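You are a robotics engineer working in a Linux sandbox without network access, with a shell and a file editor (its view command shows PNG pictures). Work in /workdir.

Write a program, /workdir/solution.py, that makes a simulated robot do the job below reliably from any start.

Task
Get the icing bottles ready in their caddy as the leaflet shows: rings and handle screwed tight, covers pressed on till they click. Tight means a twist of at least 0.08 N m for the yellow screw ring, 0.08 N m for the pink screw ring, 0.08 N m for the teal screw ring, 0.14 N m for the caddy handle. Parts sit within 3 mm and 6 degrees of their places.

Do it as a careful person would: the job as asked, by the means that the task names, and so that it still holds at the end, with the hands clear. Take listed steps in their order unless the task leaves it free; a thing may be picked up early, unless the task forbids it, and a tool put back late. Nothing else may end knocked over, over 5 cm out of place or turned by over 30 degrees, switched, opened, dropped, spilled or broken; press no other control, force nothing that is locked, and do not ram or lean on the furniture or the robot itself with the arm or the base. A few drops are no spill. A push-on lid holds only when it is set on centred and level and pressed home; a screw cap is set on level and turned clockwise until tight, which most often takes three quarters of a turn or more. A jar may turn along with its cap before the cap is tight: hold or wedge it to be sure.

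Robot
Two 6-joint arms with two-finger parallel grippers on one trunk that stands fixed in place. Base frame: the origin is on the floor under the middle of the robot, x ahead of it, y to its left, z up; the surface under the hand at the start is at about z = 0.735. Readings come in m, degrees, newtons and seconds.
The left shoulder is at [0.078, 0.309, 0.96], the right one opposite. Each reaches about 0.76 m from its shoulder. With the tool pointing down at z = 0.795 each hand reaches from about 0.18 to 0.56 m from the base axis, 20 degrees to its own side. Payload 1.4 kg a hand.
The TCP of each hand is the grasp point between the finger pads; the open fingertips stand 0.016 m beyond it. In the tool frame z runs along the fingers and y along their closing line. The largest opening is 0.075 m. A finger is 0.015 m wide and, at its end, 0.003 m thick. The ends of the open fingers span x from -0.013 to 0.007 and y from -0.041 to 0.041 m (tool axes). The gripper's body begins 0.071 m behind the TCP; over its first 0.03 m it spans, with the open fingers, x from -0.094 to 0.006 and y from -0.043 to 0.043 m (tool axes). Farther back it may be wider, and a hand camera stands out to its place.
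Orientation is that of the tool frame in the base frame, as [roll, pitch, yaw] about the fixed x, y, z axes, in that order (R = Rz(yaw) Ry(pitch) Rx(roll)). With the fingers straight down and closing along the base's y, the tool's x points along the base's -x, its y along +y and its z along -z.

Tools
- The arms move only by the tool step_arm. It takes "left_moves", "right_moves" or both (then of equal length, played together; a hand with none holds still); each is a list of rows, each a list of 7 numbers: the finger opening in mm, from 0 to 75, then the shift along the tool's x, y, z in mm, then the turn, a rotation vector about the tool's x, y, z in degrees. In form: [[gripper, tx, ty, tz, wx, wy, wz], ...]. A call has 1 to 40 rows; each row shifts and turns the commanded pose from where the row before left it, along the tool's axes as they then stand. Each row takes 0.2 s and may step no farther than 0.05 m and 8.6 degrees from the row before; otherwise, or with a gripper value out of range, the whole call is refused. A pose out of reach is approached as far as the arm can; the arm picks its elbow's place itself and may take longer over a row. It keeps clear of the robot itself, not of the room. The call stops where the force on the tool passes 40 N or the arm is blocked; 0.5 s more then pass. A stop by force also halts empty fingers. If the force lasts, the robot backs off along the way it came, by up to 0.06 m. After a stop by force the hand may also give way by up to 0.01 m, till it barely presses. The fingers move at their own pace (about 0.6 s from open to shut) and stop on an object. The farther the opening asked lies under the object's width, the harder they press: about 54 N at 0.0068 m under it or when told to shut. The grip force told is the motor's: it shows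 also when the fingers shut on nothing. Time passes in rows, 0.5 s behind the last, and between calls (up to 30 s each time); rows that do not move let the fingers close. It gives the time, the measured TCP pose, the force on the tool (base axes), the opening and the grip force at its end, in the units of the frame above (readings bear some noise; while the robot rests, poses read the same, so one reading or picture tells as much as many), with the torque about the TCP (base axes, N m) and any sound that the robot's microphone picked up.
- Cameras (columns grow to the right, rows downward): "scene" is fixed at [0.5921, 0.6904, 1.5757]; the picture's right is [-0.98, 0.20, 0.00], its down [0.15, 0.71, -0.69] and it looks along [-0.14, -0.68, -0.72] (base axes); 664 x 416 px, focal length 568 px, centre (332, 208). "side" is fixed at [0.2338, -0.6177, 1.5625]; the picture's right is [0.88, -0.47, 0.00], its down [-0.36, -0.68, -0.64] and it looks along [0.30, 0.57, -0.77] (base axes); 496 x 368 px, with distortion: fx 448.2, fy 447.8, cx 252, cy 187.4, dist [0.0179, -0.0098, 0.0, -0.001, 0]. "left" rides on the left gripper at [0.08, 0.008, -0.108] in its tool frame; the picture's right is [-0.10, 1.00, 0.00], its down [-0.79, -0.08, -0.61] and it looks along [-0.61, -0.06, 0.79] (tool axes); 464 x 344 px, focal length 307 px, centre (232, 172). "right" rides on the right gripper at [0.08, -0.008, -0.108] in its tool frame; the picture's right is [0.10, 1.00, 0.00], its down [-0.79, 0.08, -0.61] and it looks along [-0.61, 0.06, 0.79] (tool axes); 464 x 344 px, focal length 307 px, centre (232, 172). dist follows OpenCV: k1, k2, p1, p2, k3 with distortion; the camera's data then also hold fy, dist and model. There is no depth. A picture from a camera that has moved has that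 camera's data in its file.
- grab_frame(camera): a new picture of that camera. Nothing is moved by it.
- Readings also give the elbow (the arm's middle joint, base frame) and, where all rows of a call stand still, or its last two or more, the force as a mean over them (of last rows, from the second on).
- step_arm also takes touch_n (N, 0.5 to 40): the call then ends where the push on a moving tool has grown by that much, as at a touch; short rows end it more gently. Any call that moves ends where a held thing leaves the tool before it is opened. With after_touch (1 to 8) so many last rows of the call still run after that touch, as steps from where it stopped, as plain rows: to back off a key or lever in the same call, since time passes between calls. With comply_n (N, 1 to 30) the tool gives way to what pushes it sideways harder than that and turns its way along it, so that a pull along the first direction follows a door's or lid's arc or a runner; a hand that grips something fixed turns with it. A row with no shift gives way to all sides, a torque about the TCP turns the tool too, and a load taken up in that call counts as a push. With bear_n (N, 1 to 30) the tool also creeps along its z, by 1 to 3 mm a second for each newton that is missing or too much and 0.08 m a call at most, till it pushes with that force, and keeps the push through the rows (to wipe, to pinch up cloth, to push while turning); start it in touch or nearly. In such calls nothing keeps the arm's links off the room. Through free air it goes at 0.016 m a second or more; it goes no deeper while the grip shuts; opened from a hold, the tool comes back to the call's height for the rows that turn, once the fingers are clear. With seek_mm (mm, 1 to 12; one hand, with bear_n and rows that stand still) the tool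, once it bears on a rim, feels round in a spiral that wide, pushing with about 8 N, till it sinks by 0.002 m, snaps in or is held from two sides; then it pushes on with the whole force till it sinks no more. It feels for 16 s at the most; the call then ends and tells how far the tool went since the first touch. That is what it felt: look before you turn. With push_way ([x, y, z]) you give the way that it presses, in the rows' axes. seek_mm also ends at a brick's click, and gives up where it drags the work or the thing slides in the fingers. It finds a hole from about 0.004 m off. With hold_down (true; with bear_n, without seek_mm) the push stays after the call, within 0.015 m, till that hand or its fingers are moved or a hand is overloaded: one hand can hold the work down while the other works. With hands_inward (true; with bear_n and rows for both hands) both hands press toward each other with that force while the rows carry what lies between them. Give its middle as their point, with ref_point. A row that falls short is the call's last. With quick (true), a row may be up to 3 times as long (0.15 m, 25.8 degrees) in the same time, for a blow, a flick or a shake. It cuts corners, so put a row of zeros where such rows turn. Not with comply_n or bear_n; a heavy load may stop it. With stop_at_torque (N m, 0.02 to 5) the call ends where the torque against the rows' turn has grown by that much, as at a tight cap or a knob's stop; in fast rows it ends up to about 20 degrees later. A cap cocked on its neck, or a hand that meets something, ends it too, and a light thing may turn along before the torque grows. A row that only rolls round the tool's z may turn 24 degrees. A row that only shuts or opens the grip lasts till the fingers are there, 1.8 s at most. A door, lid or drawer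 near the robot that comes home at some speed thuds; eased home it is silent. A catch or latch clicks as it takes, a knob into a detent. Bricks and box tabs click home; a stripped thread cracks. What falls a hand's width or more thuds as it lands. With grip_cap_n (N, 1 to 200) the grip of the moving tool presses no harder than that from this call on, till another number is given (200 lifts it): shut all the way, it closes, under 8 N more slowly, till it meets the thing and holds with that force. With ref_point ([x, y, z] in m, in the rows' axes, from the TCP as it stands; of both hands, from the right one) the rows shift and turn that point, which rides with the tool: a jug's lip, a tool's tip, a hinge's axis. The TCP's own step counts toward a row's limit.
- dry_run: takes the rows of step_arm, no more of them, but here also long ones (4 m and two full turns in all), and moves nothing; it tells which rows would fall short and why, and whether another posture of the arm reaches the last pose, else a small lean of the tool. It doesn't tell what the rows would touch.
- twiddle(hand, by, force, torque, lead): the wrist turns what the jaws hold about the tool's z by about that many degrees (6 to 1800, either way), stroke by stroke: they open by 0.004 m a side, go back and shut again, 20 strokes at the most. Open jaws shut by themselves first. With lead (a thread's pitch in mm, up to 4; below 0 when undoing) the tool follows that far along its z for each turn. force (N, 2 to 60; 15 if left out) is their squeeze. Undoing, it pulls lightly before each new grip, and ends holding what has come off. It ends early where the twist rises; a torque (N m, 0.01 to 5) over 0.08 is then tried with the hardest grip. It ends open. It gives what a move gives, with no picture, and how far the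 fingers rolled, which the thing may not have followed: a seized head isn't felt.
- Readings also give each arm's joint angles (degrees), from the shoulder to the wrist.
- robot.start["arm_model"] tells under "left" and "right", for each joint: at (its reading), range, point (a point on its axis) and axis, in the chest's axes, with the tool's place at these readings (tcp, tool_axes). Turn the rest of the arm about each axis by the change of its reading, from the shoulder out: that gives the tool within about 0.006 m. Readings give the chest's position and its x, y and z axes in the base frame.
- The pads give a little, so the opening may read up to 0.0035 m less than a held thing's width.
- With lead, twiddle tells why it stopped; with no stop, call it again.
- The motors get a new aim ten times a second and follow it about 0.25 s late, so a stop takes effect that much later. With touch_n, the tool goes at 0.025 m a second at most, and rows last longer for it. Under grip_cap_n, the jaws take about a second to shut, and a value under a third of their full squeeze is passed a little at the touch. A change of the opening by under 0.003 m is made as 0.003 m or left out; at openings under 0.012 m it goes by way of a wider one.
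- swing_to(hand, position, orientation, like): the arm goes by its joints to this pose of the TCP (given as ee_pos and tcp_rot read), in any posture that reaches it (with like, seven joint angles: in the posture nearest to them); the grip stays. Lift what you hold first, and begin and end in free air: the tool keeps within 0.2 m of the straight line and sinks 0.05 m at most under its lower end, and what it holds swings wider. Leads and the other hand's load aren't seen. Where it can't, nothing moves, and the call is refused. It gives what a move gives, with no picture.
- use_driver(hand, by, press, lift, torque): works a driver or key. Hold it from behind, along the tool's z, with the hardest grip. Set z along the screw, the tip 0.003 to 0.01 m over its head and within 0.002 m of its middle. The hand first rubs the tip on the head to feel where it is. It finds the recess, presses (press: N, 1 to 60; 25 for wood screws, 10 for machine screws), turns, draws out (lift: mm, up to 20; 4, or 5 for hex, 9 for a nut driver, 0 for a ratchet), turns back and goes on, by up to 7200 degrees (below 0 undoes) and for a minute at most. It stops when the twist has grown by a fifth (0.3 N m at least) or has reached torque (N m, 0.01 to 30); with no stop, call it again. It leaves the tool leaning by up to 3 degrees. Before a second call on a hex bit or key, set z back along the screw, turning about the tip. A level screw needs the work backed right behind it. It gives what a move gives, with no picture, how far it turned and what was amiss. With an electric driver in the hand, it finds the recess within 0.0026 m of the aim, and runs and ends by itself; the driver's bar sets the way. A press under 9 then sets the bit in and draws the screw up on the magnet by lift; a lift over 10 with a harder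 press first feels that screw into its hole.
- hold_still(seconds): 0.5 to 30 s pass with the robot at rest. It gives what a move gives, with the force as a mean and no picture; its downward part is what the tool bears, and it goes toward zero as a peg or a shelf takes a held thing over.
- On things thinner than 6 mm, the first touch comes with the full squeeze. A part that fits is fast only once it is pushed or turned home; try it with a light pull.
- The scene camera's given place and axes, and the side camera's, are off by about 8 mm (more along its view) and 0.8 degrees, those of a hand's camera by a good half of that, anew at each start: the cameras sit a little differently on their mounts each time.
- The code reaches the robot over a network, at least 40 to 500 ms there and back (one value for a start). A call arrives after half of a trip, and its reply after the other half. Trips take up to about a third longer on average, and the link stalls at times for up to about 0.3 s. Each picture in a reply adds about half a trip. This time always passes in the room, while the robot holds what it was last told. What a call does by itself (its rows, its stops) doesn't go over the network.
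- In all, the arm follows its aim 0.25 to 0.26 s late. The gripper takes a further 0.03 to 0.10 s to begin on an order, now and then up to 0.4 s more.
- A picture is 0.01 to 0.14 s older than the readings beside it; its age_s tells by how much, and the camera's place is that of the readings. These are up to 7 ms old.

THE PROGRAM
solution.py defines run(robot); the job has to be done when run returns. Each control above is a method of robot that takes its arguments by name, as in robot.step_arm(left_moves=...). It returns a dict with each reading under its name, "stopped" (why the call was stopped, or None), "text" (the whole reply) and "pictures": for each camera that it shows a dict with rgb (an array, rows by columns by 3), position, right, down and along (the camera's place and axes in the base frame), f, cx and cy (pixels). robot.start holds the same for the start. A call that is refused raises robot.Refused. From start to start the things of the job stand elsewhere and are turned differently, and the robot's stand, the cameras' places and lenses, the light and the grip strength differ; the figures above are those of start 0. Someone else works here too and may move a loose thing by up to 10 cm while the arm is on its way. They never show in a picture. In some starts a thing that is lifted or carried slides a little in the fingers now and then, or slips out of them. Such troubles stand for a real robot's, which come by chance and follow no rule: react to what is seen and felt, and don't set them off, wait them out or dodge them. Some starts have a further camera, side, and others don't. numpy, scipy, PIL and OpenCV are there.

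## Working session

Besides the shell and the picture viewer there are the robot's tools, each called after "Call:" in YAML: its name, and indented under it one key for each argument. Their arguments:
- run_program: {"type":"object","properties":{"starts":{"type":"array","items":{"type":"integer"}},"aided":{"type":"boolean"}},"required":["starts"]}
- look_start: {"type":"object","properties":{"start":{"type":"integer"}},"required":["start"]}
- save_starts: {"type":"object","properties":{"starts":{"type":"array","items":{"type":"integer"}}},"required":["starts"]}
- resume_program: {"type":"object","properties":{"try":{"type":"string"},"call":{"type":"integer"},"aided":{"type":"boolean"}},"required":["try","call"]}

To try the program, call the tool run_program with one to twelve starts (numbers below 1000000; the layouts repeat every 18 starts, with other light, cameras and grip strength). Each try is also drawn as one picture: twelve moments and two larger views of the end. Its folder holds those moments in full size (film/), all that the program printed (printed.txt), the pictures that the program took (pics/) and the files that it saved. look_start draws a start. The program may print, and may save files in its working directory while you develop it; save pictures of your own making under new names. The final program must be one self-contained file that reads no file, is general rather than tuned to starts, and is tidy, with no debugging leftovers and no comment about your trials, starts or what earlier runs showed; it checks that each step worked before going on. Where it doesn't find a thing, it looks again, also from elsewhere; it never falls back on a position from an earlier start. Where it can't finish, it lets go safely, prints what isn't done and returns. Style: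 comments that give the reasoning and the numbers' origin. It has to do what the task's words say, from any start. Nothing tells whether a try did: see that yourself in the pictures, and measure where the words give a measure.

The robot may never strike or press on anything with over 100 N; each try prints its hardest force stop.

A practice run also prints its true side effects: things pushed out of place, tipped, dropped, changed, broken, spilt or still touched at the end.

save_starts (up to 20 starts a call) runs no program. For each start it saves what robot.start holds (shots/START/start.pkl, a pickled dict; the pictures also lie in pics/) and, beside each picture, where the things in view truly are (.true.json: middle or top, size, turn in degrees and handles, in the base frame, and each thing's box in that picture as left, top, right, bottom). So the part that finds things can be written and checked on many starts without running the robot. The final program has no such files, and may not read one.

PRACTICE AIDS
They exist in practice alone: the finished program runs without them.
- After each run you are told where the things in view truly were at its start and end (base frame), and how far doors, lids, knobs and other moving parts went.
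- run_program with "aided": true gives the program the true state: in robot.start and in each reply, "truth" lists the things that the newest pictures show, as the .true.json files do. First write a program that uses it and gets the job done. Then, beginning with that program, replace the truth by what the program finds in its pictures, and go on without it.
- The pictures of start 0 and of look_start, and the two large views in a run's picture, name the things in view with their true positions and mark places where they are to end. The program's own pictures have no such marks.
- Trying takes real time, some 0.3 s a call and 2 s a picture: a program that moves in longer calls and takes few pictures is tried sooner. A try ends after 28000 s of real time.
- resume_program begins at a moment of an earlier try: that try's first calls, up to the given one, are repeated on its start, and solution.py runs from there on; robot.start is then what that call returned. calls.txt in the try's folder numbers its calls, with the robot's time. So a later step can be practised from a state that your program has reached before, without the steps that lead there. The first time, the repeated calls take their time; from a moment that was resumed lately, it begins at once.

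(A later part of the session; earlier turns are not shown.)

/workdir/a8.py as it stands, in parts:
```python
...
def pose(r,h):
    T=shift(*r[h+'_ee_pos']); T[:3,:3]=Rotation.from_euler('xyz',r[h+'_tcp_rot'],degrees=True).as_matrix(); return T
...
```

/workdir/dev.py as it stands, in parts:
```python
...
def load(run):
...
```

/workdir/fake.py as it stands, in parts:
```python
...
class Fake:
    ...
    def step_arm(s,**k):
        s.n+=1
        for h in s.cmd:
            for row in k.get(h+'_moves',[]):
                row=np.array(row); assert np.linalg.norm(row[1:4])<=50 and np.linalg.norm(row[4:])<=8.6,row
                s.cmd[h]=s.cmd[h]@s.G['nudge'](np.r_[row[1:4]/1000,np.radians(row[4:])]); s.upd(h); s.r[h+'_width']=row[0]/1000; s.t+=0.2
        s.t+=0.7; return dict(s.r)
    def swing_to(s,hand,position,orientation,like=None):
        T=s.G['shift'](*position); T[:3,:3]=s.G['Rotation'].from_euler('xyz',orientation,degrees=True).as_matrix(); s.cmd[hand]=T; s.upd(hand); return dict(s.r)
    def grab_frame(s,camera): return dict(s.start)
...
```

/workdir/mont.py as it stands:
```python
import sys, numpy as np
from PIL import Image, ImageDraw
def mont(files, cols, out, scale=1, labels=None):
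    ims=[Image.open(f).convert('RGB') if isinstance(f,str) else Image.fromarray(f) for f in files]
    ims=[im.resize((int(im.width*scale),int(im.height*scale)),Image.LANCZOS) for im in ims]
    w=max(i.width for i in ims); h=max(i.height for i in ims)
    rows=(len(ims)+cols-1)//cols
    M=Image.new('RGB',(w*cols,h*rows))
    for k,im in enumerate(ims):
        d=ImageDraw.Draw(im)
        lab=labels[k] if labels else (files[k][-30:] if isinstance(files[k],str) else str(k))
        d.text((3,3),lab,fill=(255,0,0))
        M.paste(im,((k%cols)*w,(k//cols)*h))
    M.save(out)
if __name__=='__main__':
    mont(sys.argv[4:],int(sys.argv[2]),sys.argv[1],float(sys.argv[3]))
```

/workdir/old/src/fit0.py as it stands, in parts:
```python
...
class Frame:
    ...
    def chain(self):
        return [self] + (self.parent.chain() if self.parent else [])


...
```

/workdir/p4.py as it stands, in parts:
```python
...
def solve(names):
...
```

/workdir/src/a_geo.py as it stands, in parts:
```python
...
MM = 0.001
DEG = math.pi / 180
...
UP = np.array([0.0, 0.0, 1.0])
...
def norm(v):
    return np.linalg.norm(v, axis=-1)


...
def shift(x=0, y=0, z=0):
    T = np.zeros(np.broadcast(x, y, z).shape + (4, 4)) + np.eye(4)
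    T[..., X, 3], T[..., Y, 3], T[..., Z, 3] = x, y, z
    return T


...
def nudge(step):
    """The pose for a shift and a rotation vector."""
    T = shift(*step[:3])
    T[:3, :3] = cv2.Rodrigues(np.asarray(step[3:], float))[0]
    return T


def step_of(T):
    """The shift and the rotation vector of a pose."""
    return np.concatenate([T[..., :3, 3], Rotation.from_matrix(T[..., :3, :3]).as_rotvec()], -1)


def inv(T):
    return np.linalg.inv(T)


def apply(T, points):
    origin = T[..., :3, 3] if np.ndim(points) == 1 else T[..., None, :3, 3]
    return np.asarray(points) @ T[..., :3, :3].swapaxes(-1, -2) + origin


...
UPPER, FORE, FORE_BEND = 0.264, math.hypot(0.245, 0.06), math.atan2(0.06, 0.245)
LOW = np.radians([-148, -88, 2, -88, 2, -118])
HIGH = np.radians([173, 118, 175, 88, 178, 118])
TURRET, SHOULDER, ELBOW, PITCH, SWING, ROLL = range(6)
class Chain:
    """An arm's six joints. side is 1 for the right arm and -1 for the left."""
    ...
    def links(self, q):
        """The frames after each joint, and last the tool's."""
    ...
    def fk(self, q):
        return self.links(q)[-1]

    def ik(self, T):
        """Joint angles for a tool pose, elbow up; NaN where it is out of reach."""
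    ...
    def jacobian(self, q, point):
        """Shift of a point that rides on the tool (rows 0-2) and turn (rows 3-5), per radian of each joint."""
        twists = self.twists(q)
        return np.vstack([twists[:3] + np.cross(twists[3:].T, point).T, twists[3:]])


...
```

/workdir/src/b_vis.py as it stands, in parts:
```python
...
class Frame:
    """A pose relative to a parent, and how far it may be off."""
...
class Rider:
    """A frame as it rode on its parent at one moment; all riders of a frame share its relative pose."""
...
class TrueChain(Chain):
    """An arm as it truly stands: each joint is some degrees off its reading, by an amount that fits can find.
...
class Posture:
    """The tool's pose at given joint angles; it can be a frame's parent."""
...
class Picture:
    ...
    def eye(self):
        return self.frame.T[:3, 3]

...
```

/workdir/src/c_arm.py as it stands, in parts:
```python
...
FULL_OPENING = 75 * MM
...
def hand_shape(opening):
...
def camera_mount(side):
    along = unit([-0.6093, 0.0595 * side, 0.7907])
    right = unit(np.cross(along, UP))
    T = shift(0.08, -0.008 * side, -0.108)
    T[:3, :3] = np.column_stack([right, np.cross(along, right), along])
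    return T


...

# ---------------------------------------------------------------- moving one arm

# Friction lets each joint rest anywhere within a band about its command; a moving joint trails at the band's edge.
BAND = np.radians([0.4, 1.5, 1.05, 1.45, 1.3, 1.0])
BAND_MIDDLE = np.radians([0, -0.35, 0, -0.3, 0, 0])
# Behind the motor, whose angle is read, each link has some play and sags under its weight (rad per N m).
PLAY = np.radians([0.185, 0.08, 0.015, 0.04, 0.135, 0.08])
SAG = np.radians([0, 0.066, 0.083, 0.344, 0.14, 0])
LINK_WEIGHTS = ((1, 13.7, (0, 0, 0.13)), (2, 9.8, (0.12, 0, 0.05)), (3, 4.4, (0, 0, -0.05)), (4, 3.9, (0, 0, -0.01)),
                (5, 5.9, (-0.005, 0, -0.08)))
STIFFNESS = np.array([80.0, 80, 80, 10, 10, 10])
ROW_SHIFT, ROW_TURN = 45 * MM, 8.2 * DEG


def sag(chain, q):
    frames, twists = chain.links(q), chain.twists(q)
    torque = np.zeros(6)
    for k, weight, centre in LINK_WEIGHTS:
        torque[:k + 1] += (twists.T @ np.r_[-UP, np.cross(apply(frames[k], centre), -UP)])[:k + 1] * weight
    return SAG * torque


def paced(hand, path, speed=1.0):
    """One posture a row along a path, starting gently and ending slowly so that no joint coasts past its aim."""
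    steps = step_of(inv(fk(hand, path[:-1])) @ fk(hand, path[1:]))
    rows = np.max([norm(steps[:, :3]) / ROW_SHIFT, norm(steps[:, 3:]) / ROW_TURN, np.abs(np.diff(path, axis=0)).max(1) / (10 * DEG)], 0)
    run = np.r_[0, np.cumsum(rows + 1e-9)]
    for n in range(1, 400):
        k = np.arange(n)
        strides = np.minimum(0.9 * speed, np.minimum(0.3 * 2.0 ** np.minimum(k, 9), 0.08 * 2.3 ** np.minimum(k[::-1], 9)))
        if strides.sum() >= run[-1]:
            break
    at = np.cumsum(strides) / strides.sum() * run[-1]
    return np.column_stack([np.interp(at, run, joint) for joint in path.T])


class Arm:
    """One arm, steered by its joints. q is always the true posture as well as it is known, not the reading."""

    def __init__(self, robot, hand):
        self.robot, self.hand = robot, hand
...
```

```bash
cd /workdir && cat dev.py p1.py p2.py p7.py fake.py truths.py
```

```text
import pickle,sys,json,glob,os
os.environ.setdefault('OMP_NUM_THREADS','1')
import numpy as np, cv2
from PIL import Image
from mont import mont
np.set_printoptions(precision=3,suppress=True,linewidth=170)
def lib(*names):
    g={'__name__':'sol'}
    for f in sorted(glob.glob('/workdir/src/[a-z]_*.py'))+['/workdir/src/%s.py'%n for n in names]: exec(compile(open(f).read(),f,'exec'),g)
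    return g
def load(run):
    out=[]
    with open(f'/workdir/runs/{run}/log.pkl','rb') as f:
        try:
            while True: out.append(pickle.load(f))
        except (EOFError,pickle.UnpicklingError): pass
    files={}
    for p in sorted(glob.glob(f'/workdir/runs/{run}/pics/*.png'),key=lambda p:int(os.path.basename(p).split('_')[0])): files.setdefault(p.split('_')[-1][:-4],[]).append(p)
    for x in out:
        if x[0] not in('note','refused'):
            for c,d in x[2].get('pictures',{}).items():
                if files.get(c): d['file']=files[c].pop(0)
    return out
def with_rgb(run,r):
    r=dict(r); r['pictures']={c:dict(d,rgb=np.array(Image.open(d['file']).convert('RGB'))) for c,d in r.get('pictures',{}).items()}
    return r
def runs(n): return sorted((os.path.basename(p) for p in glob.glob('/workdir/runs/%03d_*'%n)),key=lambda s:int(s.split('start')[1]))
def overlay(G,pic,bodies,others=(),box=None,out=640,flip=True,gamma=1.0,focus=None,pad=24):
    pts=[];foc=[]
    for b in bodies:
        P,N,K=G['outline'](pic,b,others)
        if len(P):
            pts.append(pic.project(G['apply'](b.T,P))[0])
            if focus is None or b in focus: foc.append(pts[-1])
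    pts=np.vstack(pts) if pts else np.zeros((0,2))
    if box=='auto' and foc:
        foc=np.vstack(foc); lo,hi=foc.min(0),foc.max(0); m=(lo+hi)/2; w=max(hi-lo)+pad; box=(m[0]-w/2,m[1]-w/2,w,w)
    if box is None or box=='auto': box=(0,0,*pic.size)
    s=out/box[2]
    M=np.array([[s,0,-box[0]*s],[0,s,-box[1]*s]])
    im=cv2.warpAffine(np.ascontiguousarray((255*(pic.rgb/255.)**gamma).astype('uint8')),M,(out,int(box[3]*s)),flags=cv2.INTER_CUBIC)
    for p in pts:
        q=(p-box[:2])*s
        if np.abs(q).max()<5000: cv2.circle(im,(int(q[0]*16),int(q[1]*16)),12,(255,0,0),-1,cv2.LINE_AA,4)
    return np.ascontiguousarray(im[::-1,::-1]) if flip else im
from p0 import *
import time
G=lib('spy'); globals().update({k:v for k,v in G.items() if not k.startswith('__') and k not in('load','runs')})
SIDES={'left':-1,'right':1}; U=np.repeat([MM,DEG],3)
def old_sag(ch,q):
    keep=G['SAG']; G['SAG']=np.radians([0,0.07,0.15,0.45,0,0]); s=sag(ch,q); G['SAG']=keep; return s
def pictures(run):
    """survey and caddy pictures of run 006 with uncalibrated chains and finger-fitted mounts"""
    L,S=snaps(run); out={}
    for h,side in SIDES.items():
        mine=[(n,with_rgb(run,r)['pictures'][h],r) for n,r in S if n[1]==h]
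        cam=Frame(camera_mount(side),mm=(3,3,6),deg=0.4); hand=Frame(np.eye(4),None,hand_shape(0.075))
        pairs=[(Picture(d,cam),hand) for d in (mine[0][1],with_rgb(run,L[0][2])['pictures'][h])]
        fit(pairs,reaches=(30,20,12,8,5,3,2)); cam.expect()
        ch=TrueChain(side); pics=[]
        for n,d,r in mine[1:]:
            q=n[2]-old_sag(ch.plain,n[2])+sag(ch.plain,n[2])
            tool=Frame(np.eye(4),Posture(ch,q),hand_shape(0)); p=Picture(d,Rider(cam,tool),[tool]); p.tag=n[0]; p.tool=tool; pics.append(p)
        g=white_balance(pics[:6])
        for p in pics: p.gain=np.float32(g)
        out[h]=(ch,cam,pairs,pics)
    return L,out
from p1 import *
ims=[]
def coarse(pic,body,R=45):
    P,N,K=outline(pic,body,spacing=4); uv=pic.project(apply(body.T,P))[0]
    L=np.log(pic.rgb.astype('f4')+25); g=[cv2.GaussianBlur(cv2.Sobel(L,cv2.CV_32F,*d)/8,(0,0),1.2) for d in((1,0),(0,1))]
    sh=np.column_stack(grid(*[np.arange(-R,R+1,1.5)]*2)); q=uv[None]+sh[:,None]
    e=norm(pick(g[0],q)*N[:,:1]+pick(g[1],q)*N[:,1:]); return sh[np.minimum(e,0.06).sum(1).argmax()]
def truth_parts(tr):
    out=[]
    for t in tr:
        w=t['name'].split(); kind={'caddy':'caddy','bottle':'bottle','nozzle':'nozzle','ring':'ring','cover':'cover','handle':'handle','brush':'brush'}.get(w[-1])
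        if w[0]=='white' or not kind: continue
        c=np.array(t['centre']); T=shift(c[0],c[1],t['foot_top_z'][0])@turn(Z,t['yaw']*DEG)
        f=Frame(T,None,shape_of(kind,w[0])); f.kind=kind; f.colour=w[0] if kind in('bottle','ring') else None; f.centre=c; f.t=t; out.append(f)
    return out
def calibrated(run):
    L,out=pictures(run); parts=truth_parts(L[0][2]['truth']); caddy=[p for p in parts if p.kind=='caddy'][0]; info=[]
    for h,(ch,cam,pairs,pics) in out.items():
        P=[p for p in pics if p.tag=='caddy']; ch.sigma=np.radians([.6,.5,.9,1.8,1.5,2.5])
        sh=[coarse(P[k],caddy) for k in range(len(P))]; info.append(np.abs(sh).max())
        c=caddy.T[:3,3]; want=[p.project(c)[0]+s for p,s in zip(P,sh)]
        from scipy.optimize import least_squares
        def res(x):
            ch.correct(x*ch.sigma-ch.zero); return np.r_[np.concatenate([(p.project(c)[0]-w)/3 for p,w in zip(P,want)]),x]
        res(least_squares(res,np.zeros(6),loss='soft_l1').x)
        for p in P: p.tool.expect(0.6,0.1)
        cam.expect(2,0.4)
        sup=fit([(p,caddy) for p in P]+pairs,reaches=(10,6,3,2)); cam.expect(); ch.sigma=np.zeros(6)
        info+=[(ch.zero/DEG).round(1),np.sqrt(np.mean([(p.tool.offset()/U)**2 for p in P],0))[:3].round(2)]
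    return L,out,parts,info
if __name__=='__main__':
    for run in runs(6):
        L,out,parts,info=calibrated(run); print(run[9:],*info)
        if run in('006_start0','006_start16'):
            for h,(ch,cam,pairs,pics) in out.items():
                for p in (pics[2],pics[3],pics[4]): ims.append(overlay(G,p,[q for q in parts if q.kind not in('cover','handle')],out=620))
    mont(ims[:3]+ims[9:],3,'tmp/p.png')
from p2 import *
KINDS=[('caddy',None)]+[('bottle',c) for c in POCKETS]+[('brush',None),('handle',None)]+[('ring',c) for c in POCKETS]+[('cover',None),('nozzle',None)]
for run in runs(6)[int(sys.argv[1])::2]:
    L,out,parts,info=calibrated(run); pics=[p for h in out for p in out[h][3]]; t0=time.time()
    for h in out:
        for p in out[h][3]: p.tool.expect()
    known=[]; line=[]
    for kind,c in KINDS:
        t=time.time(); C=candidates(pics,kind,c,known); T=[q for q in parts if q.kind==kind and q.colour==c]; good=[];bad=[]
        for s,p in C:
            d=min(norm(p.middle[:2]-q.centre[:2]) for q in T)/MM; (good if d<8 else bad).append((s,d,p))
        known+=[p for s,d,p in good]
        line.append('%s%s %s%s|%s'%(kind[:3],(c or ' ')[0],' '.join('%.2f(%.0f)'%g[:2] for g in good),' MISS'*(len(T)-len(good)),'%.2f'%bad[0][0] if bad else ''))
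    print(run[9:],'%.0fs'%(time.time()-t0),'  '.join(line))
"""a crude stand-in for the robot, to catch coding errors"""
from dev import *
class Fake:
    class Refused(Exception): pass
    def __init__(s,G,start):
        s.G=G; s.start=pickle.load(open(f'/workdir/shots/{start}/start.pkl','rb')); s.start['truth']=json.load(open(f'/workdir/shots/{start}/pics/000_scene.true.json'))['things']
        s.r=dict(s.start); s.cmd={}; s.t=0; s.n=0
        for h in('left','right'):
            T=G['shift'](*s.r[h+'_ee_pos']); T[:3,:3]=G['Rotation'].from_euler('xyz',s.r[h+'_tcp_rot'],degrees=True).as_matrix(); s.cmd[h]=T
        s.q={h:G['ik'](h,T) for h,T in s.cmd.items()}
    def note(s,*a): pass
    def upd(s,h):
        G=s.G; c=G['ik'](h,s.cmd[h])-G['BAND_MIDDLE']; assert np.isfinite(c).all()
        s.q[h]=np.clip(s.q[h],c-G['BAND']*1.05,c+G['BAND']*1.05); T=G['fk'](h,s.q[h]); s.r[h+'_ee_pos']=T[:3,3]; s.r[h+'_tcp_rot']=G['Rotation'].from_matrix(T[:3,:3]).as_euler('xyz',degrees=True)
    def step_arm(s,**k):
        s.n+=1
        for h in s.cmd:
            for row in k.get(h+'_moves',[]):
                row=np.array(row); assert np.linalg.norm(row[1:4])<=50 and np.linalg.norm(row[4:])<=8.6,row
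                s.cmd[h]=s.cmd[h]@s.G['nudge'](np.r_[row[1:4]/1000,np.radians(row[4:])]); s.upd(h); s.r[h+'_width']=row[0]/1000; s.t+=0.2
        s.t+=0.7; return dict(s.r)
    def swing_to(s,hand,position,orientation,like=None):
        T=s.G['shift'](*position); T[:3,:3]=s.G['Rotation'].from_euler('xyz',orientation,degrees=True).as_matrix(); s.cmd[hand]=T; s.upd(hand); return dict(s.r)
    def grab_frame(s,camera): return dict(s.start)
if __name__=='__main__':
    G=lib('spy','exp3'); import time
    for st in (0,7,13):
        t=time.time(); f=Fake(G,st); G['main'](f); print(f.n,f.t,time.time()-t)
import json,glob,pickle,numpy as np
def truth(s):
    out={}
    for f in sorted(glob.glob(f'shots/{s}/pics/*.true.json')):
        for t in json.load(open(f))['things']:
            out[(t['name'],tuple(t['centre']))]=t
    return list(out.values())
if __name__=='__main__':
  for s in range(18):
    print('---',s)
    T=truth(s)
    print(' | '.join('%s %.3f %.3f y%d%s'%(t['name'].replace(' icing bottle','B').replace(' screw ring','R').replace('piping nozzle','N').replace('nozzle cover','C').replace('bottle caddy','caddy').replace('caddy handle','H').replace('nozzle brush','brush'),t['centre'][0],t['centre'][1],t['yaw'],(' t%d'%t['tilt'] if t['tilt'] else '')) for t in sorted(T,key=lambda t:t['name'].split()[-1]+t['name'])), 'z',T[0]['foot_top_z'])
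```

View /workdir/start0/pics/000_scene.png

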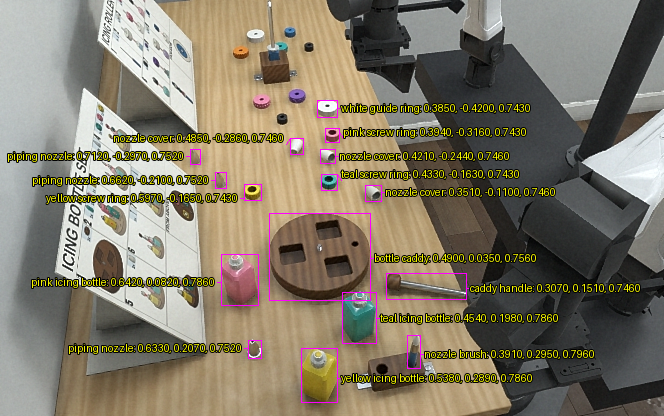

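```bash
cd /workdir && python3 truths.py | cut -c1-600 | head -24; python3 -c "
import json
for t in json.load(open('shots/0/pics/000_scene.true.json'))['things']: print({k:v for k,v in t.items() if k!='box'})
" | cut -c1-300
```

```text
--- 0
pinkB 0.642 0.082 y37 | tealB 0.454 0.198 y18 | yellowB 0.538 0.289 y-37 | brush 0.391 0.295 y-90 | caddy 0.490 0.035 y-90 | C 0.351 -0.110 y19 t97 | C 0.421 -0.244 y32 t97 | C 0.485 -0.286 y154 t97 | H 0.307 0.151 y-128 t87 | N 0.662 -0.210 y56 | N 0.633 0.207 y69 | N 0.712 -0.297 y48 | pinkR 0.394 -0.316 y-30 | tealR 0.433 -0.163 y-159 | white guide ring 0.385 -0.420 y-90 | yellowR 0.597 -0.165 y-16 z [0.735, 0.777]
--- 1
pinkB 0.424 -0.130 y-127 | tealB 0.574 -0.069 y-88 | yellowB 0.593 0.101 y-18 | brush 0.341 0.295 y-90 | caddy 0.440 0.035 y-90 | C 0.471 -0.245 y-129 t97 | C 0.263 -0.062 y38 t97 | C 0.540 -0.231 y147 t97 | H 0.412 0.200 y-8 t87 | N 0.471 -0.196 y-153 | N 0.239 -0.212 y-127 | N 0.304 -0.107 y-91 | pinkR 0.350 -0.202 y-102 | tealR 0.395 -0.275 y-119 | white guide ring 0.335 -0.420 y-90 | yellowR 0.296 0.056 y115 z [0.735, 0.777]
--- 2
pinkB 0.357 0.186 y-158 | tealB 0.620 0.192 y104 | yellowB 0.469 0.181 y-53 | brush 0.441 0.295 y-90 | caddy 0.540 0.035 y-90 | C 0.343 -0.121 y36 t97 | C 0.491 -0.232 y-112 t97 | C 0.725 0.049 y-112 t97 | H 0.625 0.324 y41 t87 | N 0.339 0.022 y3 | N 0.381 -0.010 y-84 | N 0.388 0.050 y57 | pinkR 0.379 -0.242 y173 | tealR 0.732 -0.206 y177 | white guide ring 0.435 -0.420 y-90 | yellowR 0.608 -0.296 y62 z [0.735, 0.777]
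--- 3
pinkB 0.271 0.083 y63 | tealB 0.418 0.198 y119 | yellowB 0.338 0.195 y-12 | brush 0.341 0.295 y-90 | caddy 0.427 0.005 y-85 | C 0.608 -0.079 y-95 t97 | C 0.413 -0.181 y24 t97 | C 0.361 -0.177 y-4 t97 | H 0.604 0.203 y119 t87 | N 0.494 0.180 y108 | N 0.519 -0.311 y51 | N 0.564 0.107 y-172 | pinkR 0.307 -0.264 y-118 | tealR 0.283 -0.072 y-73 | white guide ring 0.335 -0.420 y-90 | yellowR 0.496 -0.147 y180 z [0.735, 0.777]
--- 4
pinkB 0.445 -0.101 y-140 | tealB 0.749 -0.152 y-137 | yellowB 0.401 0.090 y-66 | brush 0.491 0.245 y-90 | caddy 0.595 -0.001 y-92 | C 0.524 -0.364 y9 t97 | C 0.668 -0.130 y179 t97 | C 0.579 -0.351 y-4 t97 | H 0.597 0.164 y15 t87 | N 0.603 -0.281 y-31 | N 0.425 -0.328 y168 | N 0.412 -0.016 y-32 | pinkR 0.491 -0.243 y-85 | tealR 0.458 -0.385 y-147 | white guide ring 0.485 -0.470 y-90 | yellowR 0.629 -0.214 y-88 z [0.735, 0.777]
--- 5
pinkB 0.336 0.260 y33 | tealB 0.514 0.270 y-67 | yellowB 0.654 0.314 y-9 | brush 0.391 0.345 y-90 | caddy 0.522 0.120 y-84 | C 0.339 -0.036 y-154 t97 | C 0.475 -0.219 y-30 t97 | C 0.491 -0.064 y122 t97 | H 0.661 0.128 y-92 t87 | N 0.636 -0.086 y26 | N 0.311 0.130 y30 | N 0.564 -0.202 y-117 | pinkR 0.317 -0.166 y16 | tealR 0.514 -0.146 y-83 | white guide ring 0.385 -0.370 y-90 | yellowR 0.662 -0.144 y-33 z [0.735, 0.777]
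--- 6
pinkB 0.296 0.105 y-14 | tealB 0.532 0.324 y-82 | yellowB 0.362 0.307 y-86 | brush 0.391 0.395 y-90 | caddy 0.490 0.135 y-90 | C 0.624 0.093 y123 t97 | C 0.477 -0.085 y-174 t97 | C 0.356 -0.147 y33 t97 | H 0.662 0.201 y-58 t87 | N 0.360 0.251 y-171 | N 0.628 -0.226 y75 | N 0.558 -0.249 y122 | pinkR 0.535 -0.132 y-170 | tealR 0.304 -0.114 y-180 | white guide ring 0.385 -0.320 y-90 | yellowR 0.355 0.101 y-179 z [0.735, 0.777]
--- 7
pinkB 0.249 0.113 y38 | tealB 0.448 0.120 y10 | yellowB 0.566 0.187 y122 | brush 0.341 0.195 y-90 | caddy 0.440 -0.065 y-90 | C 0.623 -0.140 y-5 t97 | C 0.525 -0.271 y85 t97 | C 0.289 -0.235 y-154 t97 | H 0.350 0.113 y-47 t87 | N 0.629 -0.317 y24 | N 0.249 -0.358 y115 | N 0.480 -0.207 y-119 | pinkR 0.283 -0.157 y-71 | tealR 0.403 -0.301 y-116 | white guide ring 0.335 -0.520 y-90 | yellowR 0.606 -0.041 y67 z [0.735, 0.777]
--- 8
pinkB 0.326 0.216 y110 | tealB 0.661 0.338 y47 | yellowB 0.536 0.276 y-72 | brush 0.391 0.345 y-90 | caddy 0.520 0.086 y-91 | C 0.406 -0.194 y-141 t97 | C 0.426 -0.073 y173 t97 | C 0.573 -0.184 y-65 t97 | H 0.342 0.104 y32 t87 | N 0.412 0.253 y-171 | N 0.387 -0.124 y176 | N 0.318 -0.296 y8 | pinkR 0.655 0.167 y-148 | tealR 0.371 -0.069 y-70 | white guide ring 0.385 -0.370 y-90 | yellowR 0.604 -0.122 y-177 z [0.735, 0.777]
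--- 9
pinkB 0.467 0.250 y-145 | tealB 0.679 0.029 y4 | yellowB 0.570 0.348 y-50 | brush 0.391 0.345 y-90 | caddy 0.490 0.085 y-90 | C 0.559 -0.082 y173 t97 | C 0.483 -0.057 y-138 t97 | C 0.335 -0.138 y-15 t97 | H 0.675 0.262 y82 t87 | N 0.302 0.098 y153 | N 0.684 -0.067 y57 | N 0.450 -0.197 y-49 | pinkR 0.352 0.154 y22 | tealR 0.354 0.033 y78 | white guide ring 0.385 -0.370 y-90 | yellowR 0.592 -0.253 y144 z [0.735, 0.777]
--- 10
pinkB 0.414 0.227 y-96 | tealB 0.298 0.228 y175 | yellowB 0.622 0.250 y-45 | brush 0.391 0.295 y-90 | caddy 0.510 0.048 y-88 | C 0.439 -0.153 y-60 t97 | C 0.535 -0.086 y4 t97 | C 0.558 -0.325 y18 t97 | H 0.329 0.023 y80 t87 | N 0.554 0.204 y67 | N 0.436 -0.232 y71 | N 0.495 -0.197 y117 | pinkR 0.646 -0.023 y114 | tealR 0.319 0.144 y45 | white guide ring 0.385 -0.420 y-90 | yellowR 0.588 -0.171 y158 z [0.735, 0.777]
--- 11
pinkB 0.324 0.150 y23 | tealB 0.309 0.236 y-5 | yellowB 0.631 0.198 y-123 | brush 0.391 0.295 y-90 | caddy 0.483 0.034 y-92 | C 0.541 -0.183 y154 t97 | C 0.347 -0.112 y-36 t97 | C 0.356 -0.229 y26 t97 | H 0.504 0.278 y-105 t87 | N 0.475 -0.341 y69 | N 0.526 -0.104 y-19 | N 0.593 -0.184 y-126 | pinkR 0.445 -0.222 y-106 | tealR 0.629 -0.097 y-1 | white guide ring 0.385 -0.420 y-90 | yellowR 0.629 0.088 y-144 z [0.735, 0.777]
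{'name': 'bottle caddy', 'centre': [0.49, 0.035, 0.756], 'size': [0.188, 0.191, 0.042], 'yaw': -90.0, 'tilt': 0, 'foot_top_z': [0.735, 0.777]}
{'name': 'yellow icing bottle', 'centre': [0.538, 0.289, 0.786], 'size': [0.044, 0.044, 0.102], 'yaw': -37.0, 'tilt': 0, 'foot_top_z': [0.735, 0.837]}
{'name': 'piping nozzle', 'centre': [0.662, -0.21, 0.752], 'size': [0.022, 0.021, 0.034], 'yaw': 56.0, 'tilt': 0, 'foot_top_z': [0.735, 0.769]}
{'name': 'pink icing bottle', 'centre': [0.642, 0.082, 0.786], 'size': [0.044, 0.044, 0.102], 'yaw': 37.0, 'tilt': 0, 'foot_top_z': [0.735, 0.837]}
{'name': 'piping nozzle', 'centre': [0.633, 0.207, 0.752], 'size': [0.022, 0.021, 0.034], 'yaw': 69.0, 'tilt': 0, 'foot_top_z': [0.735, 0.769]}
{'name': 'teal icing bottle', 'centre': [0.454, 0.198, 0.786], 'size': [0.044, 0.044, 0.102], 'yaw': 18.0, 'tilt': 0, 'foot_top_z': [0.735, 0.837]}
{'name': 'piping nozzle', 'centre': [0.712, -0.297, 0.752], 'size': [0.022, 0.021, 0.034], 'yaw': 48.0, 'tilt': 0, 'foot_top_z': [0.735, 0.769]}
{'name': 'nozzle brush', 'centre': [0.391, 0.295, 0.796], 'size': [0.012, 0.012, 0.112], 'yaw': -90.0, 'tilt': 0, 'foot_top_z': [0.74, 0.852]}
{'name': 'yellow screw ring', 'centre': [0.597, -0.165, 0.743], 'size': [0.033, 0.033, 0.016], 'yaw': -16.0, 'tilt': 0, 'foot_top_z': [0.735, 0.751]}
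{'name': 'nozzle cover', 'centre': [0.351, -0.11, 0.746], 'size': [0.025, 0.024, 0.031], 'yaw': 19.0, 'tilt': 97, 'foot_top_z': [0.733, 0.76]}
{'name': 'pink screw ring', 'centre': [0.394, -0.316, 0.743], 'size': [0.033, 0.033, 0.016], 'yaw': -30.0, 'tilt': 0, 'foot_top_z': [0.735, 0.751]}
{'name': 'nozzle cover', 'centre': [0.421, -0.244, 0.746], 'size': [0.025, 0.024, 0.031], 'yaw': 32.0, 'tilt': 97, 'foot_top_z': [0.733, 0.76]}
{'name': 'teal screw ring', 'centre': [0.433, -0.163, 0.743], 'size': [0.033, 0.033, 0.016], 'yaw': -159.0, 'tilt': 0, 'foot_top_z': [0.735, 0.751]}
{'name': 'nozzle cover', 'centre': [0.485, -0.286, 0.746], 'size': [0.025, 0.024, 0.031], 'yaw': 154.0, 'tilt': 97, 'foot_top_z': [0.733, 0.76]}
{'name': 'caddy handle', 'centre': [0.307, 0.151, 0.746], 'size': [0.03, 0.03, 0.163], 'yaw': -128.0, 'tilt': 87, 'foot_top_z': [0.724, 0.768]}
{'name': 'white guide ring', 'centre': [0.385, -0.42, 0.743], 'size': [0.05, 0.05, 0.016], 'yaw': -90.0, 'tilt': 0, 'foot_top_z': [0.735, 0.751]}
```

```bash
cd /workdir && ls runs | cut -c1-3 | uniq -c | tr '\n' ' '; ls runs/009_* | head -20; cat src/exp4.py; ls old old/*; cat p8.py | head -40
```

```text
      1 002       1 003       3 004       4 005      12 006       2 007       1 008       2 009       1 010 runs/009_start0:
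calls.txt
film
film.png
log.pkl
pics
printed.txt
solution.py

runs/009_start5:
calls.txt
film
film.png
log.pkl
pics
printed.txt
solution.py
def main(robot):
    A={h:Arm(robot,h) for h in BASE}
    for h,a in A.items():
        T=shift(0.42,-0.3*SIDE[h],1.02)@leaning(0.7*SIDE[h],35*DEG); a.drive(paced(h,between(a.q,ik(h,T))))
    def test(L,R,n):
        T0={}
        r=robot.step_arm(left_moves=[[75]+list(np.sign(L)*[5,5,5,1,1,1])]*3,right_moves=[[75]+list(np.sign(R)*[5,5,5,1,1,1])]*3)
        for h,a in A.items(): a.take_in(r); T0[h]=fk(h,a.read)
        for i in range(n): r=robot.step_arm(left_moves=[[75]+L]*40,right_moves=[[75]+R]*40)
        for (h,a),row in zip(A.items(),(L,R)):
            a.take_in(r); s=step_of(inv(T0[h])@fk(h,a.read)); print(row,'per row',(np.r_[s[:3]/MM,s[3:]/DEG]/n/40).round(4))
    test([0.04,0,0,0,0,0],[0,0,0,0,0,0.04],6)
    test([-0.06,0,0,0,0,0],[0,0,0,0,0,-0.014],6)
    test([0,0.14,0,0,0,0],[0,0,0,0,0,0.004],6)
    test([0,0,0,0,0.026,0],[0,0,-0.16,0,0,0],6)
def run(robot):
    try: main(Spy(robot))
    except Exception: _tb.print_exc()
old/c1.py
old/c2.py
old/dev.py
old/f1.py
old/f2.py
old/g1.py
old/g10.py
old/g11.py
old/g2.py
old/g3.py
old/g4.py
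old/g5.py
old/g5base.py
old/g6.py
old/g7.py
old/g8.py
old/g9.py
old/h1.py
old/h2.py
old/k1.py
old/kin0.py
old/s1.py
old/s2.py
old/t_kin.py
old/v1.py
old/x1.py
old/x2.py

old:
c1.py
c2.py
dev.py
f1.py
f2.py
g1.py
g10.py
g11.py
g2.py
g3.py
g4.py
g5.py
g5base.py
g6.py
g7.py
g8.py
g9.py
h1.py
h2.py
k1.py
kin0.py
s1.py
s2.py
src
src2
t_kin.py
v1.py
x1.py
x2.py

old/src:
exp0.py
exp1.py
exp2.py
expbase.py
fit0.py
geo.py
spy.py
vis.py

old/src2:
a_geo.py
b_vis.py
c_arm.py
d_room.py
e_parts.py
exp3.py
exp4.py
spy.py
from p2 import *
KINDS=[('caddy',None)]+[('bottle',c) for c in POCKETS]+[('brush',None),('handle',None)]+[('ring',c) for c in POCKETS]+[('cover',None),('nozzle',None)]
ims=[];lab=[]
for run in ['006_start%d'%s for s in (6,11,14,16,9,17)]:
    L,out,parts,info=calibrated(run); pics=[p for h in out for p in out[h][3] if p.tag=='survey']
    for p in pics: p.tool.expect()
    known=[]
    for kind,c in KINDS:
        C=candidates(pics,kind,c,known); T=[q for q in parts if q.kind==kind and q.colour==c]; k=0
        for s,p in C:
            d=min(norm(p.middle[:2]-q.centre[:2]) for q in T)/MM
            if d<8: known.append(p)
            if (d>=8 and s>0.3 and k<1) or (d<8 and s<0.36):
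                k+=d>=8; v=max(pics,key=lambda v:marks_seen(v,p,p.T[None])[0]*in_sight(v,p.middle[None],v.hiders)[0])
                ims.append(overlay(G,v,[p],out=185,box='auto',pad=36)); lab.append('%s %s %s %.2f'%(run[9:],p.name[:10],'OK' if d<8 else 'bad',s))
mont(ims[:50],10,'tmp/p.png',labels=lab)
```

```bash
cd /workdir && awk '/^def main/,0' runs/009_start0/solution.py | cut -c1-220; cat runs/009_start0/printed.txt | cut -c1-200 | head -30
```

```text
def main(robot):
    h='right'; a=Arm(robot,h)
    T=shift(0.5,-0.1,0.96)@leaning(0.7,35*DEG); q=ik(h,T)
    a.drive(paced(h,between(a.q,q))); q=a.read
    v=np.radians([0.8,1.0,2.0,-2.0,0,0]); way=np.sign(v); B=way*np.radians([0.4,1.3,1.0,1.4,0,0])
    prof={'1row':[1],'2row':[.5,1],'4row':[.25,.5,.75,1],'8row':list(np.arange(1,9)/8),'ease':[.4,.75,.92,1]}
    for name,p in prof.items():
        for freeze in (0,1):
            for i in range(6):
                rows=[q-v*0.5-B*0.5,q-v-B,q-v-B,q-v+B*0.7]+[q-v+v*k+B for k in p]+([q+B*0.3]*2 if freeze else [q+B]*2)
                a.take_in(a.send(rows)); robot.note('land',(name,freeze,a.read,np.array(a.reply[h+'_ee_pos'])))
    for j in (0,1,2,3):
        for s in (1,-1):
            A=BAND[j]*0.7
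            for i in range(18):
                e=np.eye(6)[j]*s; r=a.read; p=np.array(a.reply[h+'_ee_pos']); mid=r+BAND_MIDDLE
                a.take_in(a.send([mid-e*BAND[j]*0.5,mid+e*A,mid-e*BAND[j]*0.5,mid]))
                J=joint_twists(h,r); u=J[:3,j]+np.cross(J[3:,j],p); d=(np.array(a.reply[h+'_ee_pos'])-p)@u/(u@u)*s
                robot.note('pulse',(j,s,A,d))
                A+=(0.12*DEG if d<0.25*DEG else -0.25*DEG)*(0.5 if j==0 else 1)
def run(robot):
    try: main(Spy(robot))
    except Exception: _tb.print_exc()
Traceback (most recent call last):
  File "solution.py", line 722, in run
    try: main(Spy(robot))
         ~~~~^^^^^^^^^^^^
  File "solution.py", line 717, in main
    a.take_in(a.send([mid-e*BAND[j]*0.5,mid+e*A,mid-e*BAND[j]*0.5,mid]))
              ~~~~~~^^^^^^^^^^^^^^^^^^^^^^^^^^^^^^^^^^^^^^^^^^^^^^^^^^^
  File "solution.py", line 544, in send
    rows, here = [], fk(self.hand, self.command)
                     ~~^^^^^^^^^^^^^^^^^^^^^^^^^
  File "solution.py", line 106, in fk
    return links(hand, q)[-1]
           ~~~~~^^^^^^^^^
  File "solution.py", line 94, in links
    frames = [shift(*BASE[hand]) @ turn(Z, s * q[..., 0])]
                                               ~^^^^^^^^
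TypeError: 'NoneType' object is not subscriptable
```

```bash
cd /workdir && python3 - <<'EOF'
s=open('src/c_arm.py').read()
head=s[:s.index('# ---------------------------------------------------------------- moving one arm')]
tail='''# ---------------------------------------------------------------- moving one arm

# Friction lets each joint rest anywhere within a band about its command, and a moving joint trails at the band's edge.
# The band's middle and half width, from commands set against readings: a constant part, and a part per N m of load.
BAND_MIDDLE = np.radians([(0, -0.16, -0.12, -0.05, 0, 0), (0, -0.014, 0, 0.16, 0, 0)])
BAND = np.radians([(0.45, 0.51, 1.12, 1.13, 1.05, 0.84), (0, 0.128, 0, 0.29, 0, 0)])
STIFFNESS = np.array([80.0, 80, 80, 10, 10, 10])
# Behind the motor, whose angle is read, each link has some play and sags under its weight (rad per N m).
PLAY = np.radians([0.185, 0.08, 0.015, 0.04, 0.135, 0.08])
SAG = np.radians([0, 0.066, 0.083, 0.344, 0.14, 0])
LINK_WEIGHTS = ((1, 13.7, (0, 0, 0.13)), (2, 9.8, (0.12, 0, 0.05)), (3, 4.4, (0, 0, -0.05)), (4, 3.9, (0, 0, -0.01)),
                (5, 5.9, (-0.005, 0, -0.08)))
ROW_SHIFT, ROW_TURN = 45 * MM, 8.2 * DEG


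def weight_torques(chain, q):
    frames, twists = chain.links(q), chain.twists(q)
    torque = np.zeros(6)
    for k, weight, centre in LINK_WEIGHTS:
        torque[:k + 1] += (twists.T @ np.r_[-UP, np.cross(apply(frames[k], centre), -UP)])[:k + 1] * weight
    return torque


def paced(chain, path, speed=1.0):
    """One posture a row along a path, starting gently and ending slowly so that no joint coasts past its aim."""
    steps = step_of(inv(chain.fk(path[:-1])) @ chain.fk(path[1:]))
    rows = np.max([norm(steps[:, :3]) / ROW_SHIFT, norm(steps[:, 3:]) / ROW_TURN,
                   np.abs(np.diff(path, axis=0)).max(1) / (10 * DEG)], 0)
    run = np.r_[0, np.cumsum(rows + 1e-9)]
    for n in range(1, 400):
        k = np.arange(n)
        strides = np.minimum(0.9 * speed, np.minimum(0.3 * 2.0 ** np.minimum(k, 9), 0.04 * 2.3 ** np.minimum(k[::-1], 9)))
        if strides.sum() >= run[-1]:
            break
    at = np.cumsum(strides) / strides.sum() * run[-1]
    return np.column_stack([np.interp(at, run, joint) for joint in path.T])


class Arm:
    """One arm, steered joint by joint. q and T are the posture and the tool's pose as they truly are, not as read."""

    def __init__(self, robot, hand, side):
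        self.robot, self.hand, self.side = robot, hand, side
        self.chain, self.plain = TrueChain(side), Chain(side)
        self.camera, self.gain = Frame(camera_mount(side), mm=(3, 3, 6), deg=0.4), np.ones(3)
        self.play, self.more_lag = np.zeros(6), np.zeros((2, 6))
        self.opening, self.load, self.sure = FULL_OPENING, None, False
        self.take_in(robot.start, np.eye(4))
        self.command = self.plain.fk(self.read)

    def take_in(self, reply, fix, reversal=None):
        """Note a reply. fix: what pictures added to the tool's pose. reversal: reading and play where joints last turned back."""
        self.reply, self.width = reply, reply[self.hand + "_width"]
        T = shift(*reply[self.hand + "_ee_pos"])
        T[:3, :3] = Rotation.from_euler("xyz", reply[self.hand + "_tcp_rot"], degrees=True).as_matrix()
        self.read = self.plain.ik(T)
        if reversal is not None:
            self.play = np.clip(reversal[1] - (self.read - reversal[0]), -PLAY, PLAY)
        self.q = self.read + self.play + SAG * weight_torques(self.plain, self.read)
        self.tool = Frame(fix, Posture(self.chain, self.q), hand_shape(self.width), mm=0.7, deg=0.12)
        if self.load:
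            self.load.parent = self.tool

    @property
    def T(self):
        return self.tool.T

    @property
    def force(self):
        return np.array(self.reply[self.hand + "_contact_force"])

    def send(self, goals, **options):
        """Command tool poses, one a row. Rows are relative and the robot rounds them, so their rounded sum is kept."""
        rows = []
        for goal in goals:
            step = step_of(inv(self.command) @ goal)
            for left in range(max(1, math.ceil(max(norm(step[:3]) / 0.049, norm(step[3:]) / (8.5 * DEG)))), 0, -1):
                step = step_of(inv(self.command) @ goal) / left
                row = np.r_[(step[:3] / MM).round(1), (step[3:] / DEG).round(2)]
                rows.append([self.opening / MM] + row.tolist())
                self.command = self.command @ nudge(row * np.repeat([MM, DEG], 3))
        for first in range(0, len(rows), 40):
            reply = self.robot.step_arm(**{self.hand + "_moves": rows[first:first + 40]}, **options)
            self.stopped = bool(reply["stopped"]) or "out of reach" in reply["text"]
            if self.stopped:
                break
        return reply

    def finish(self, reply, reversal):
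        self.take_in(reply, self.tool.local, reversal)
        if self.stopped:
            # The robot has moved the command to about where the tool is; the next swing makes it exact again.
            self.command, self.sure = self.plain.fk(self.read), False

    def drive(self, postures, bear=0.0, learn=False, **options):
        """Go through postures, one a row, each joint commanded ahead by its lag. Returns whether nothing stopped it.

        bear is a downward force (N) to keep up meanwhile. With learn, what each joint ends short by is added to its lag.
        """
        q, read, play, way = self.q, self.read, self.play, np.zeros(6)
        reversal, commands = np.array([read, play]), []
        point = apply(inv(self.T), self.load.middle) if self.load else np.zeros(3)
        lift = (self.load.weight if self.load else 0) - bear
        for goal in postures:
            # Starting or reversing a joint costs more error than a thirtieth of a degree gains.
            asked = ((goal - q) * way > 0) | (np.abs(goal - q) > 0.03 * DEG)
            new_way = np.where(asked, np.sign(goal - q), way)
            reversal = np.where(new_way != way, [read, play], reversal)
            way, q, play = new_way, np.where(asked, goal, q), np.where(asked, -PLAY * new_way, play)
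            torque = weight_torques(self.plain, q)
            read = q - SAG * torque - play
            middle = read + BAND_MIDDLE[0] + BAND_MIDDLE[1] * torque
            middle += lift * self.plain.jacobian(q, apply(self.plain.fk(q), point))[Z] / STIFFNESS
            lag = way * (BAND[0] + BAND[1] * np.abs(torque)) + ((way < 0) * self.more_lag[0] + (way > 0) * self.more_lag[1])
            commands.append(middle + lag)
        # Left at the edge of its band a joint slips on by fits, so the command ends well inside it.
        commands = np.clip(commands + [middle + 0.3 * lag] * 2, LOW + DEG, HIGH - DEG)
        commands[:, ELBOW] = np.maximum(commands[:, ELBOW], FORE_BEND + 3 * DEG)
        self.finish(self.send(self.plain.fk(commands), **options), reversal)
        if learn and not self.stopped:
            self.more_lag += np.clip(read - self.read, -0.6 * DEG, 0.6 * DEG) * np.array([way < 0, way > 0])
        return not self.stopped

    def swing(self, q):
        """Go to a posture in free air by an absolute command, after which the commanded pose is known exactly."""
        T = self.plain.fk(q)
        orientation = Rotation.from_matrix(T[:3, :3]).as_euler("xyz", degrees=True)
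        reply = self.robot.swing_to(hand=self.hand, position=T[:3, 3].tolist(), orientation=orientation.tolist(),
                                    like=np.degrees(np.insert(q, 2, 0)).tolist())
        self.command, self.sure, self.stopped = T, True, bool(reply["stopped"])
        self.finish(reply, (self.read, self.play))

    def joints_for(self, T):
        return self.chain.ik(T @ inv(self.tool.local))

    def go(self, T, speed=1.0, **options):
        """Take the tool straight to a pose, or as far toward it as the arm reaches."""
        step = step_of(inv(self.T) @ T)
        n = math.ceil(max(norm(step[:3]) / (10 * MM), norm(step[3:]) / (3 * DEG), 1))
        path = self.joints_for(np.array([self.T @ nudge(step * k / n) for k in range(n + 1)]))
        path = path[np.cumsum(np.isnan(path).any(1)) == 0]
        return len(path) > 1 and self.drive(paced(self.chain, path, speed), **options)

    def plan_drop(self, goal, point):
        """The turn of each joint that takes a point on the tool to where the goal has it, by shoulder and wrist alone."""
        joints, q = [SHOULDER, PITCH, SWING, ROLL], self.q.copy()
        for _ in range(3):
            T = self.chain.fk(q) @ self.tool.local
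            miss = np.r_[apply(goal, point) - apply(T, point), step_of(goal @ inv(T))[5]]
            q[joints] += np.linalg.solve(self.chain.jacobian(q, apply(T, point))[np.ix_([0, 1, 2, 5], joints)], miss)
        return q - self.q

    def line_up(self, goal, point, tolerance):
        """Set the wrist so that lowering the shoulder alone will take a point on the tool to its goal.

        The big joints move in jumps worth some millimetres. The wrist's land within 0.1 degree after a short run-up.
        """
        way = np.zeros(6)
        for _ in range(6):
            change = self.plan_drop(goal, point) * (np.arange(6) >= PITCH)
            lever = norm(self.chain.jacobian(self.q, apply(self.T, point))[:2].T)
            change *= np.abs(change) * np.maximum(lever, 0.04) > tolerance
            if not change.any():
                return True
            way = np.where(way == 0, np.sign(change), way)
            back = np.where(change == 0, 0, way * np.minimum(way * change - DEG, 0))
            run_up = [back / 2, back, back] * bool(back.any())
            ease = [back + (change - back) * k for k in (0.04, 0.4, 0.75, 0.92, 1)]
            if not self.drive(self.q + np.array(run_up + ease), learn=True):
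                break
        return False

    def drop(self, goal, point, **options):
        """Lower the shoulder alone until the point is level with its goal."""
        change = self.plan_drop(goal, point) * (np.arange(6) == SHOULDER)
        return self.drive(paced(self.chain, self.q + np.array([0 * change, change]), 0.1), **options)

    def set_fingers(self, opening, **options):
        self.opening = opening
        self.finish(self.send([self.command] * 3, **options), (self.read, self.play))

    def snap(self):
        data = self.robot.grab_frame(camera=self.hand)["pictures"][self.hand]
        return Picture(data, Rider(self.camera, self.tool), [self.tool], self.gain)


'''
open('src/c_arm.py','w').write(head+tail)
EOF
grep -n "Rider\b" src/*.py | head; python3 - <<'EOF'
import sys; sys.path.insert(0,'/workdir')
from dev import *
L=load('006_start0'); print([ (x[0],x[1]) for x in L[:8] if x[0]!='note'][1:3]); print([x[2]['text'] for x in L if x[0]=='step_arm'][3])
EOF
```

```text
src/b_vis.py:59:class Rider:
src/c_arm.py:243:        return Picture(data, Rider(self.camera, self.tool), [self.tool], self.gain)
[('step_arm', {'left_moves': [[75.0, -5.551115123125783e-14, -5.551115123125783e-14, 0.0, -2.73696016918101e-17, -6.64631917744192e-17, 8.507848802688768e-17], [75.0, 0.0, 0.0, 0.0, -2.73696016918101e-17, -6.64631917744192e-17, 8.507848802688768e-17], [75.0, 0.0, 0.0, 0.0, -2.73696016918101e-17, -6.64631917744192e-17, 8.507848802688768e-17]]}), ('swing_to', {'hand': 'left', 'position': [0.2700000000000001, 0.42000000000000004, 1.0199999999999998], 'orientation': [-180.0, 3.81666561775622e-14, -151.35211024345884], 'like': [-29.57604132203116, 3.544298310115423, 0.0, 91.8263657664069, 84.62933592347764, 90.0, -0.9281515654899977]})]
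time_s: 10.1
left_ee_pos: [0.3051, 0.3712, 0.9425]
left_tcp_rot: [179.0, -22.2, 150.0]
left_contact_force: [-1.3, 0.1, 0.2]
left_mean force: [-0.5, 0.38, 0.99]
left_wrist_torque: [-0.04, 0.05, 0.04]
left_width: 0.0
left_grip_force: 36.7
left_joint angles: [-2.9, 20.2, 0.0, 96.7, 81.4, 102.7, -31.0]
left_elbow: [0.1709, 0.3059, 1.208]
right_ee_pos: [0.2778, -0.4225, 1.0174]
right_tcp_rot: [179.6, 0.4, 150.9]
right_contact_force: [1.8, -1.3, 1.2]
right_mean force: [2.33, -0.82, 1.33]
right_wrist_torque: [-0.02, -0.02, -0.05]
right_width: 0.0751
right_grip_force: 0.1
right_joint angles: [-29.5, 4.9, 0.0, 90.9, 83.8, 89.6, -0.4]
right_elbow: [0.097, -0.3209, 1.2232]
left joints allow a turn about the tool's z of: [80.0, -160.0]
chest position: [-0.0001, -0.0, 0.9598]
chest axes: [[1.0, 0.0, 0.0], [0.0, 1.0, 0.0], [0.0, 0.0, 1.0]]
```

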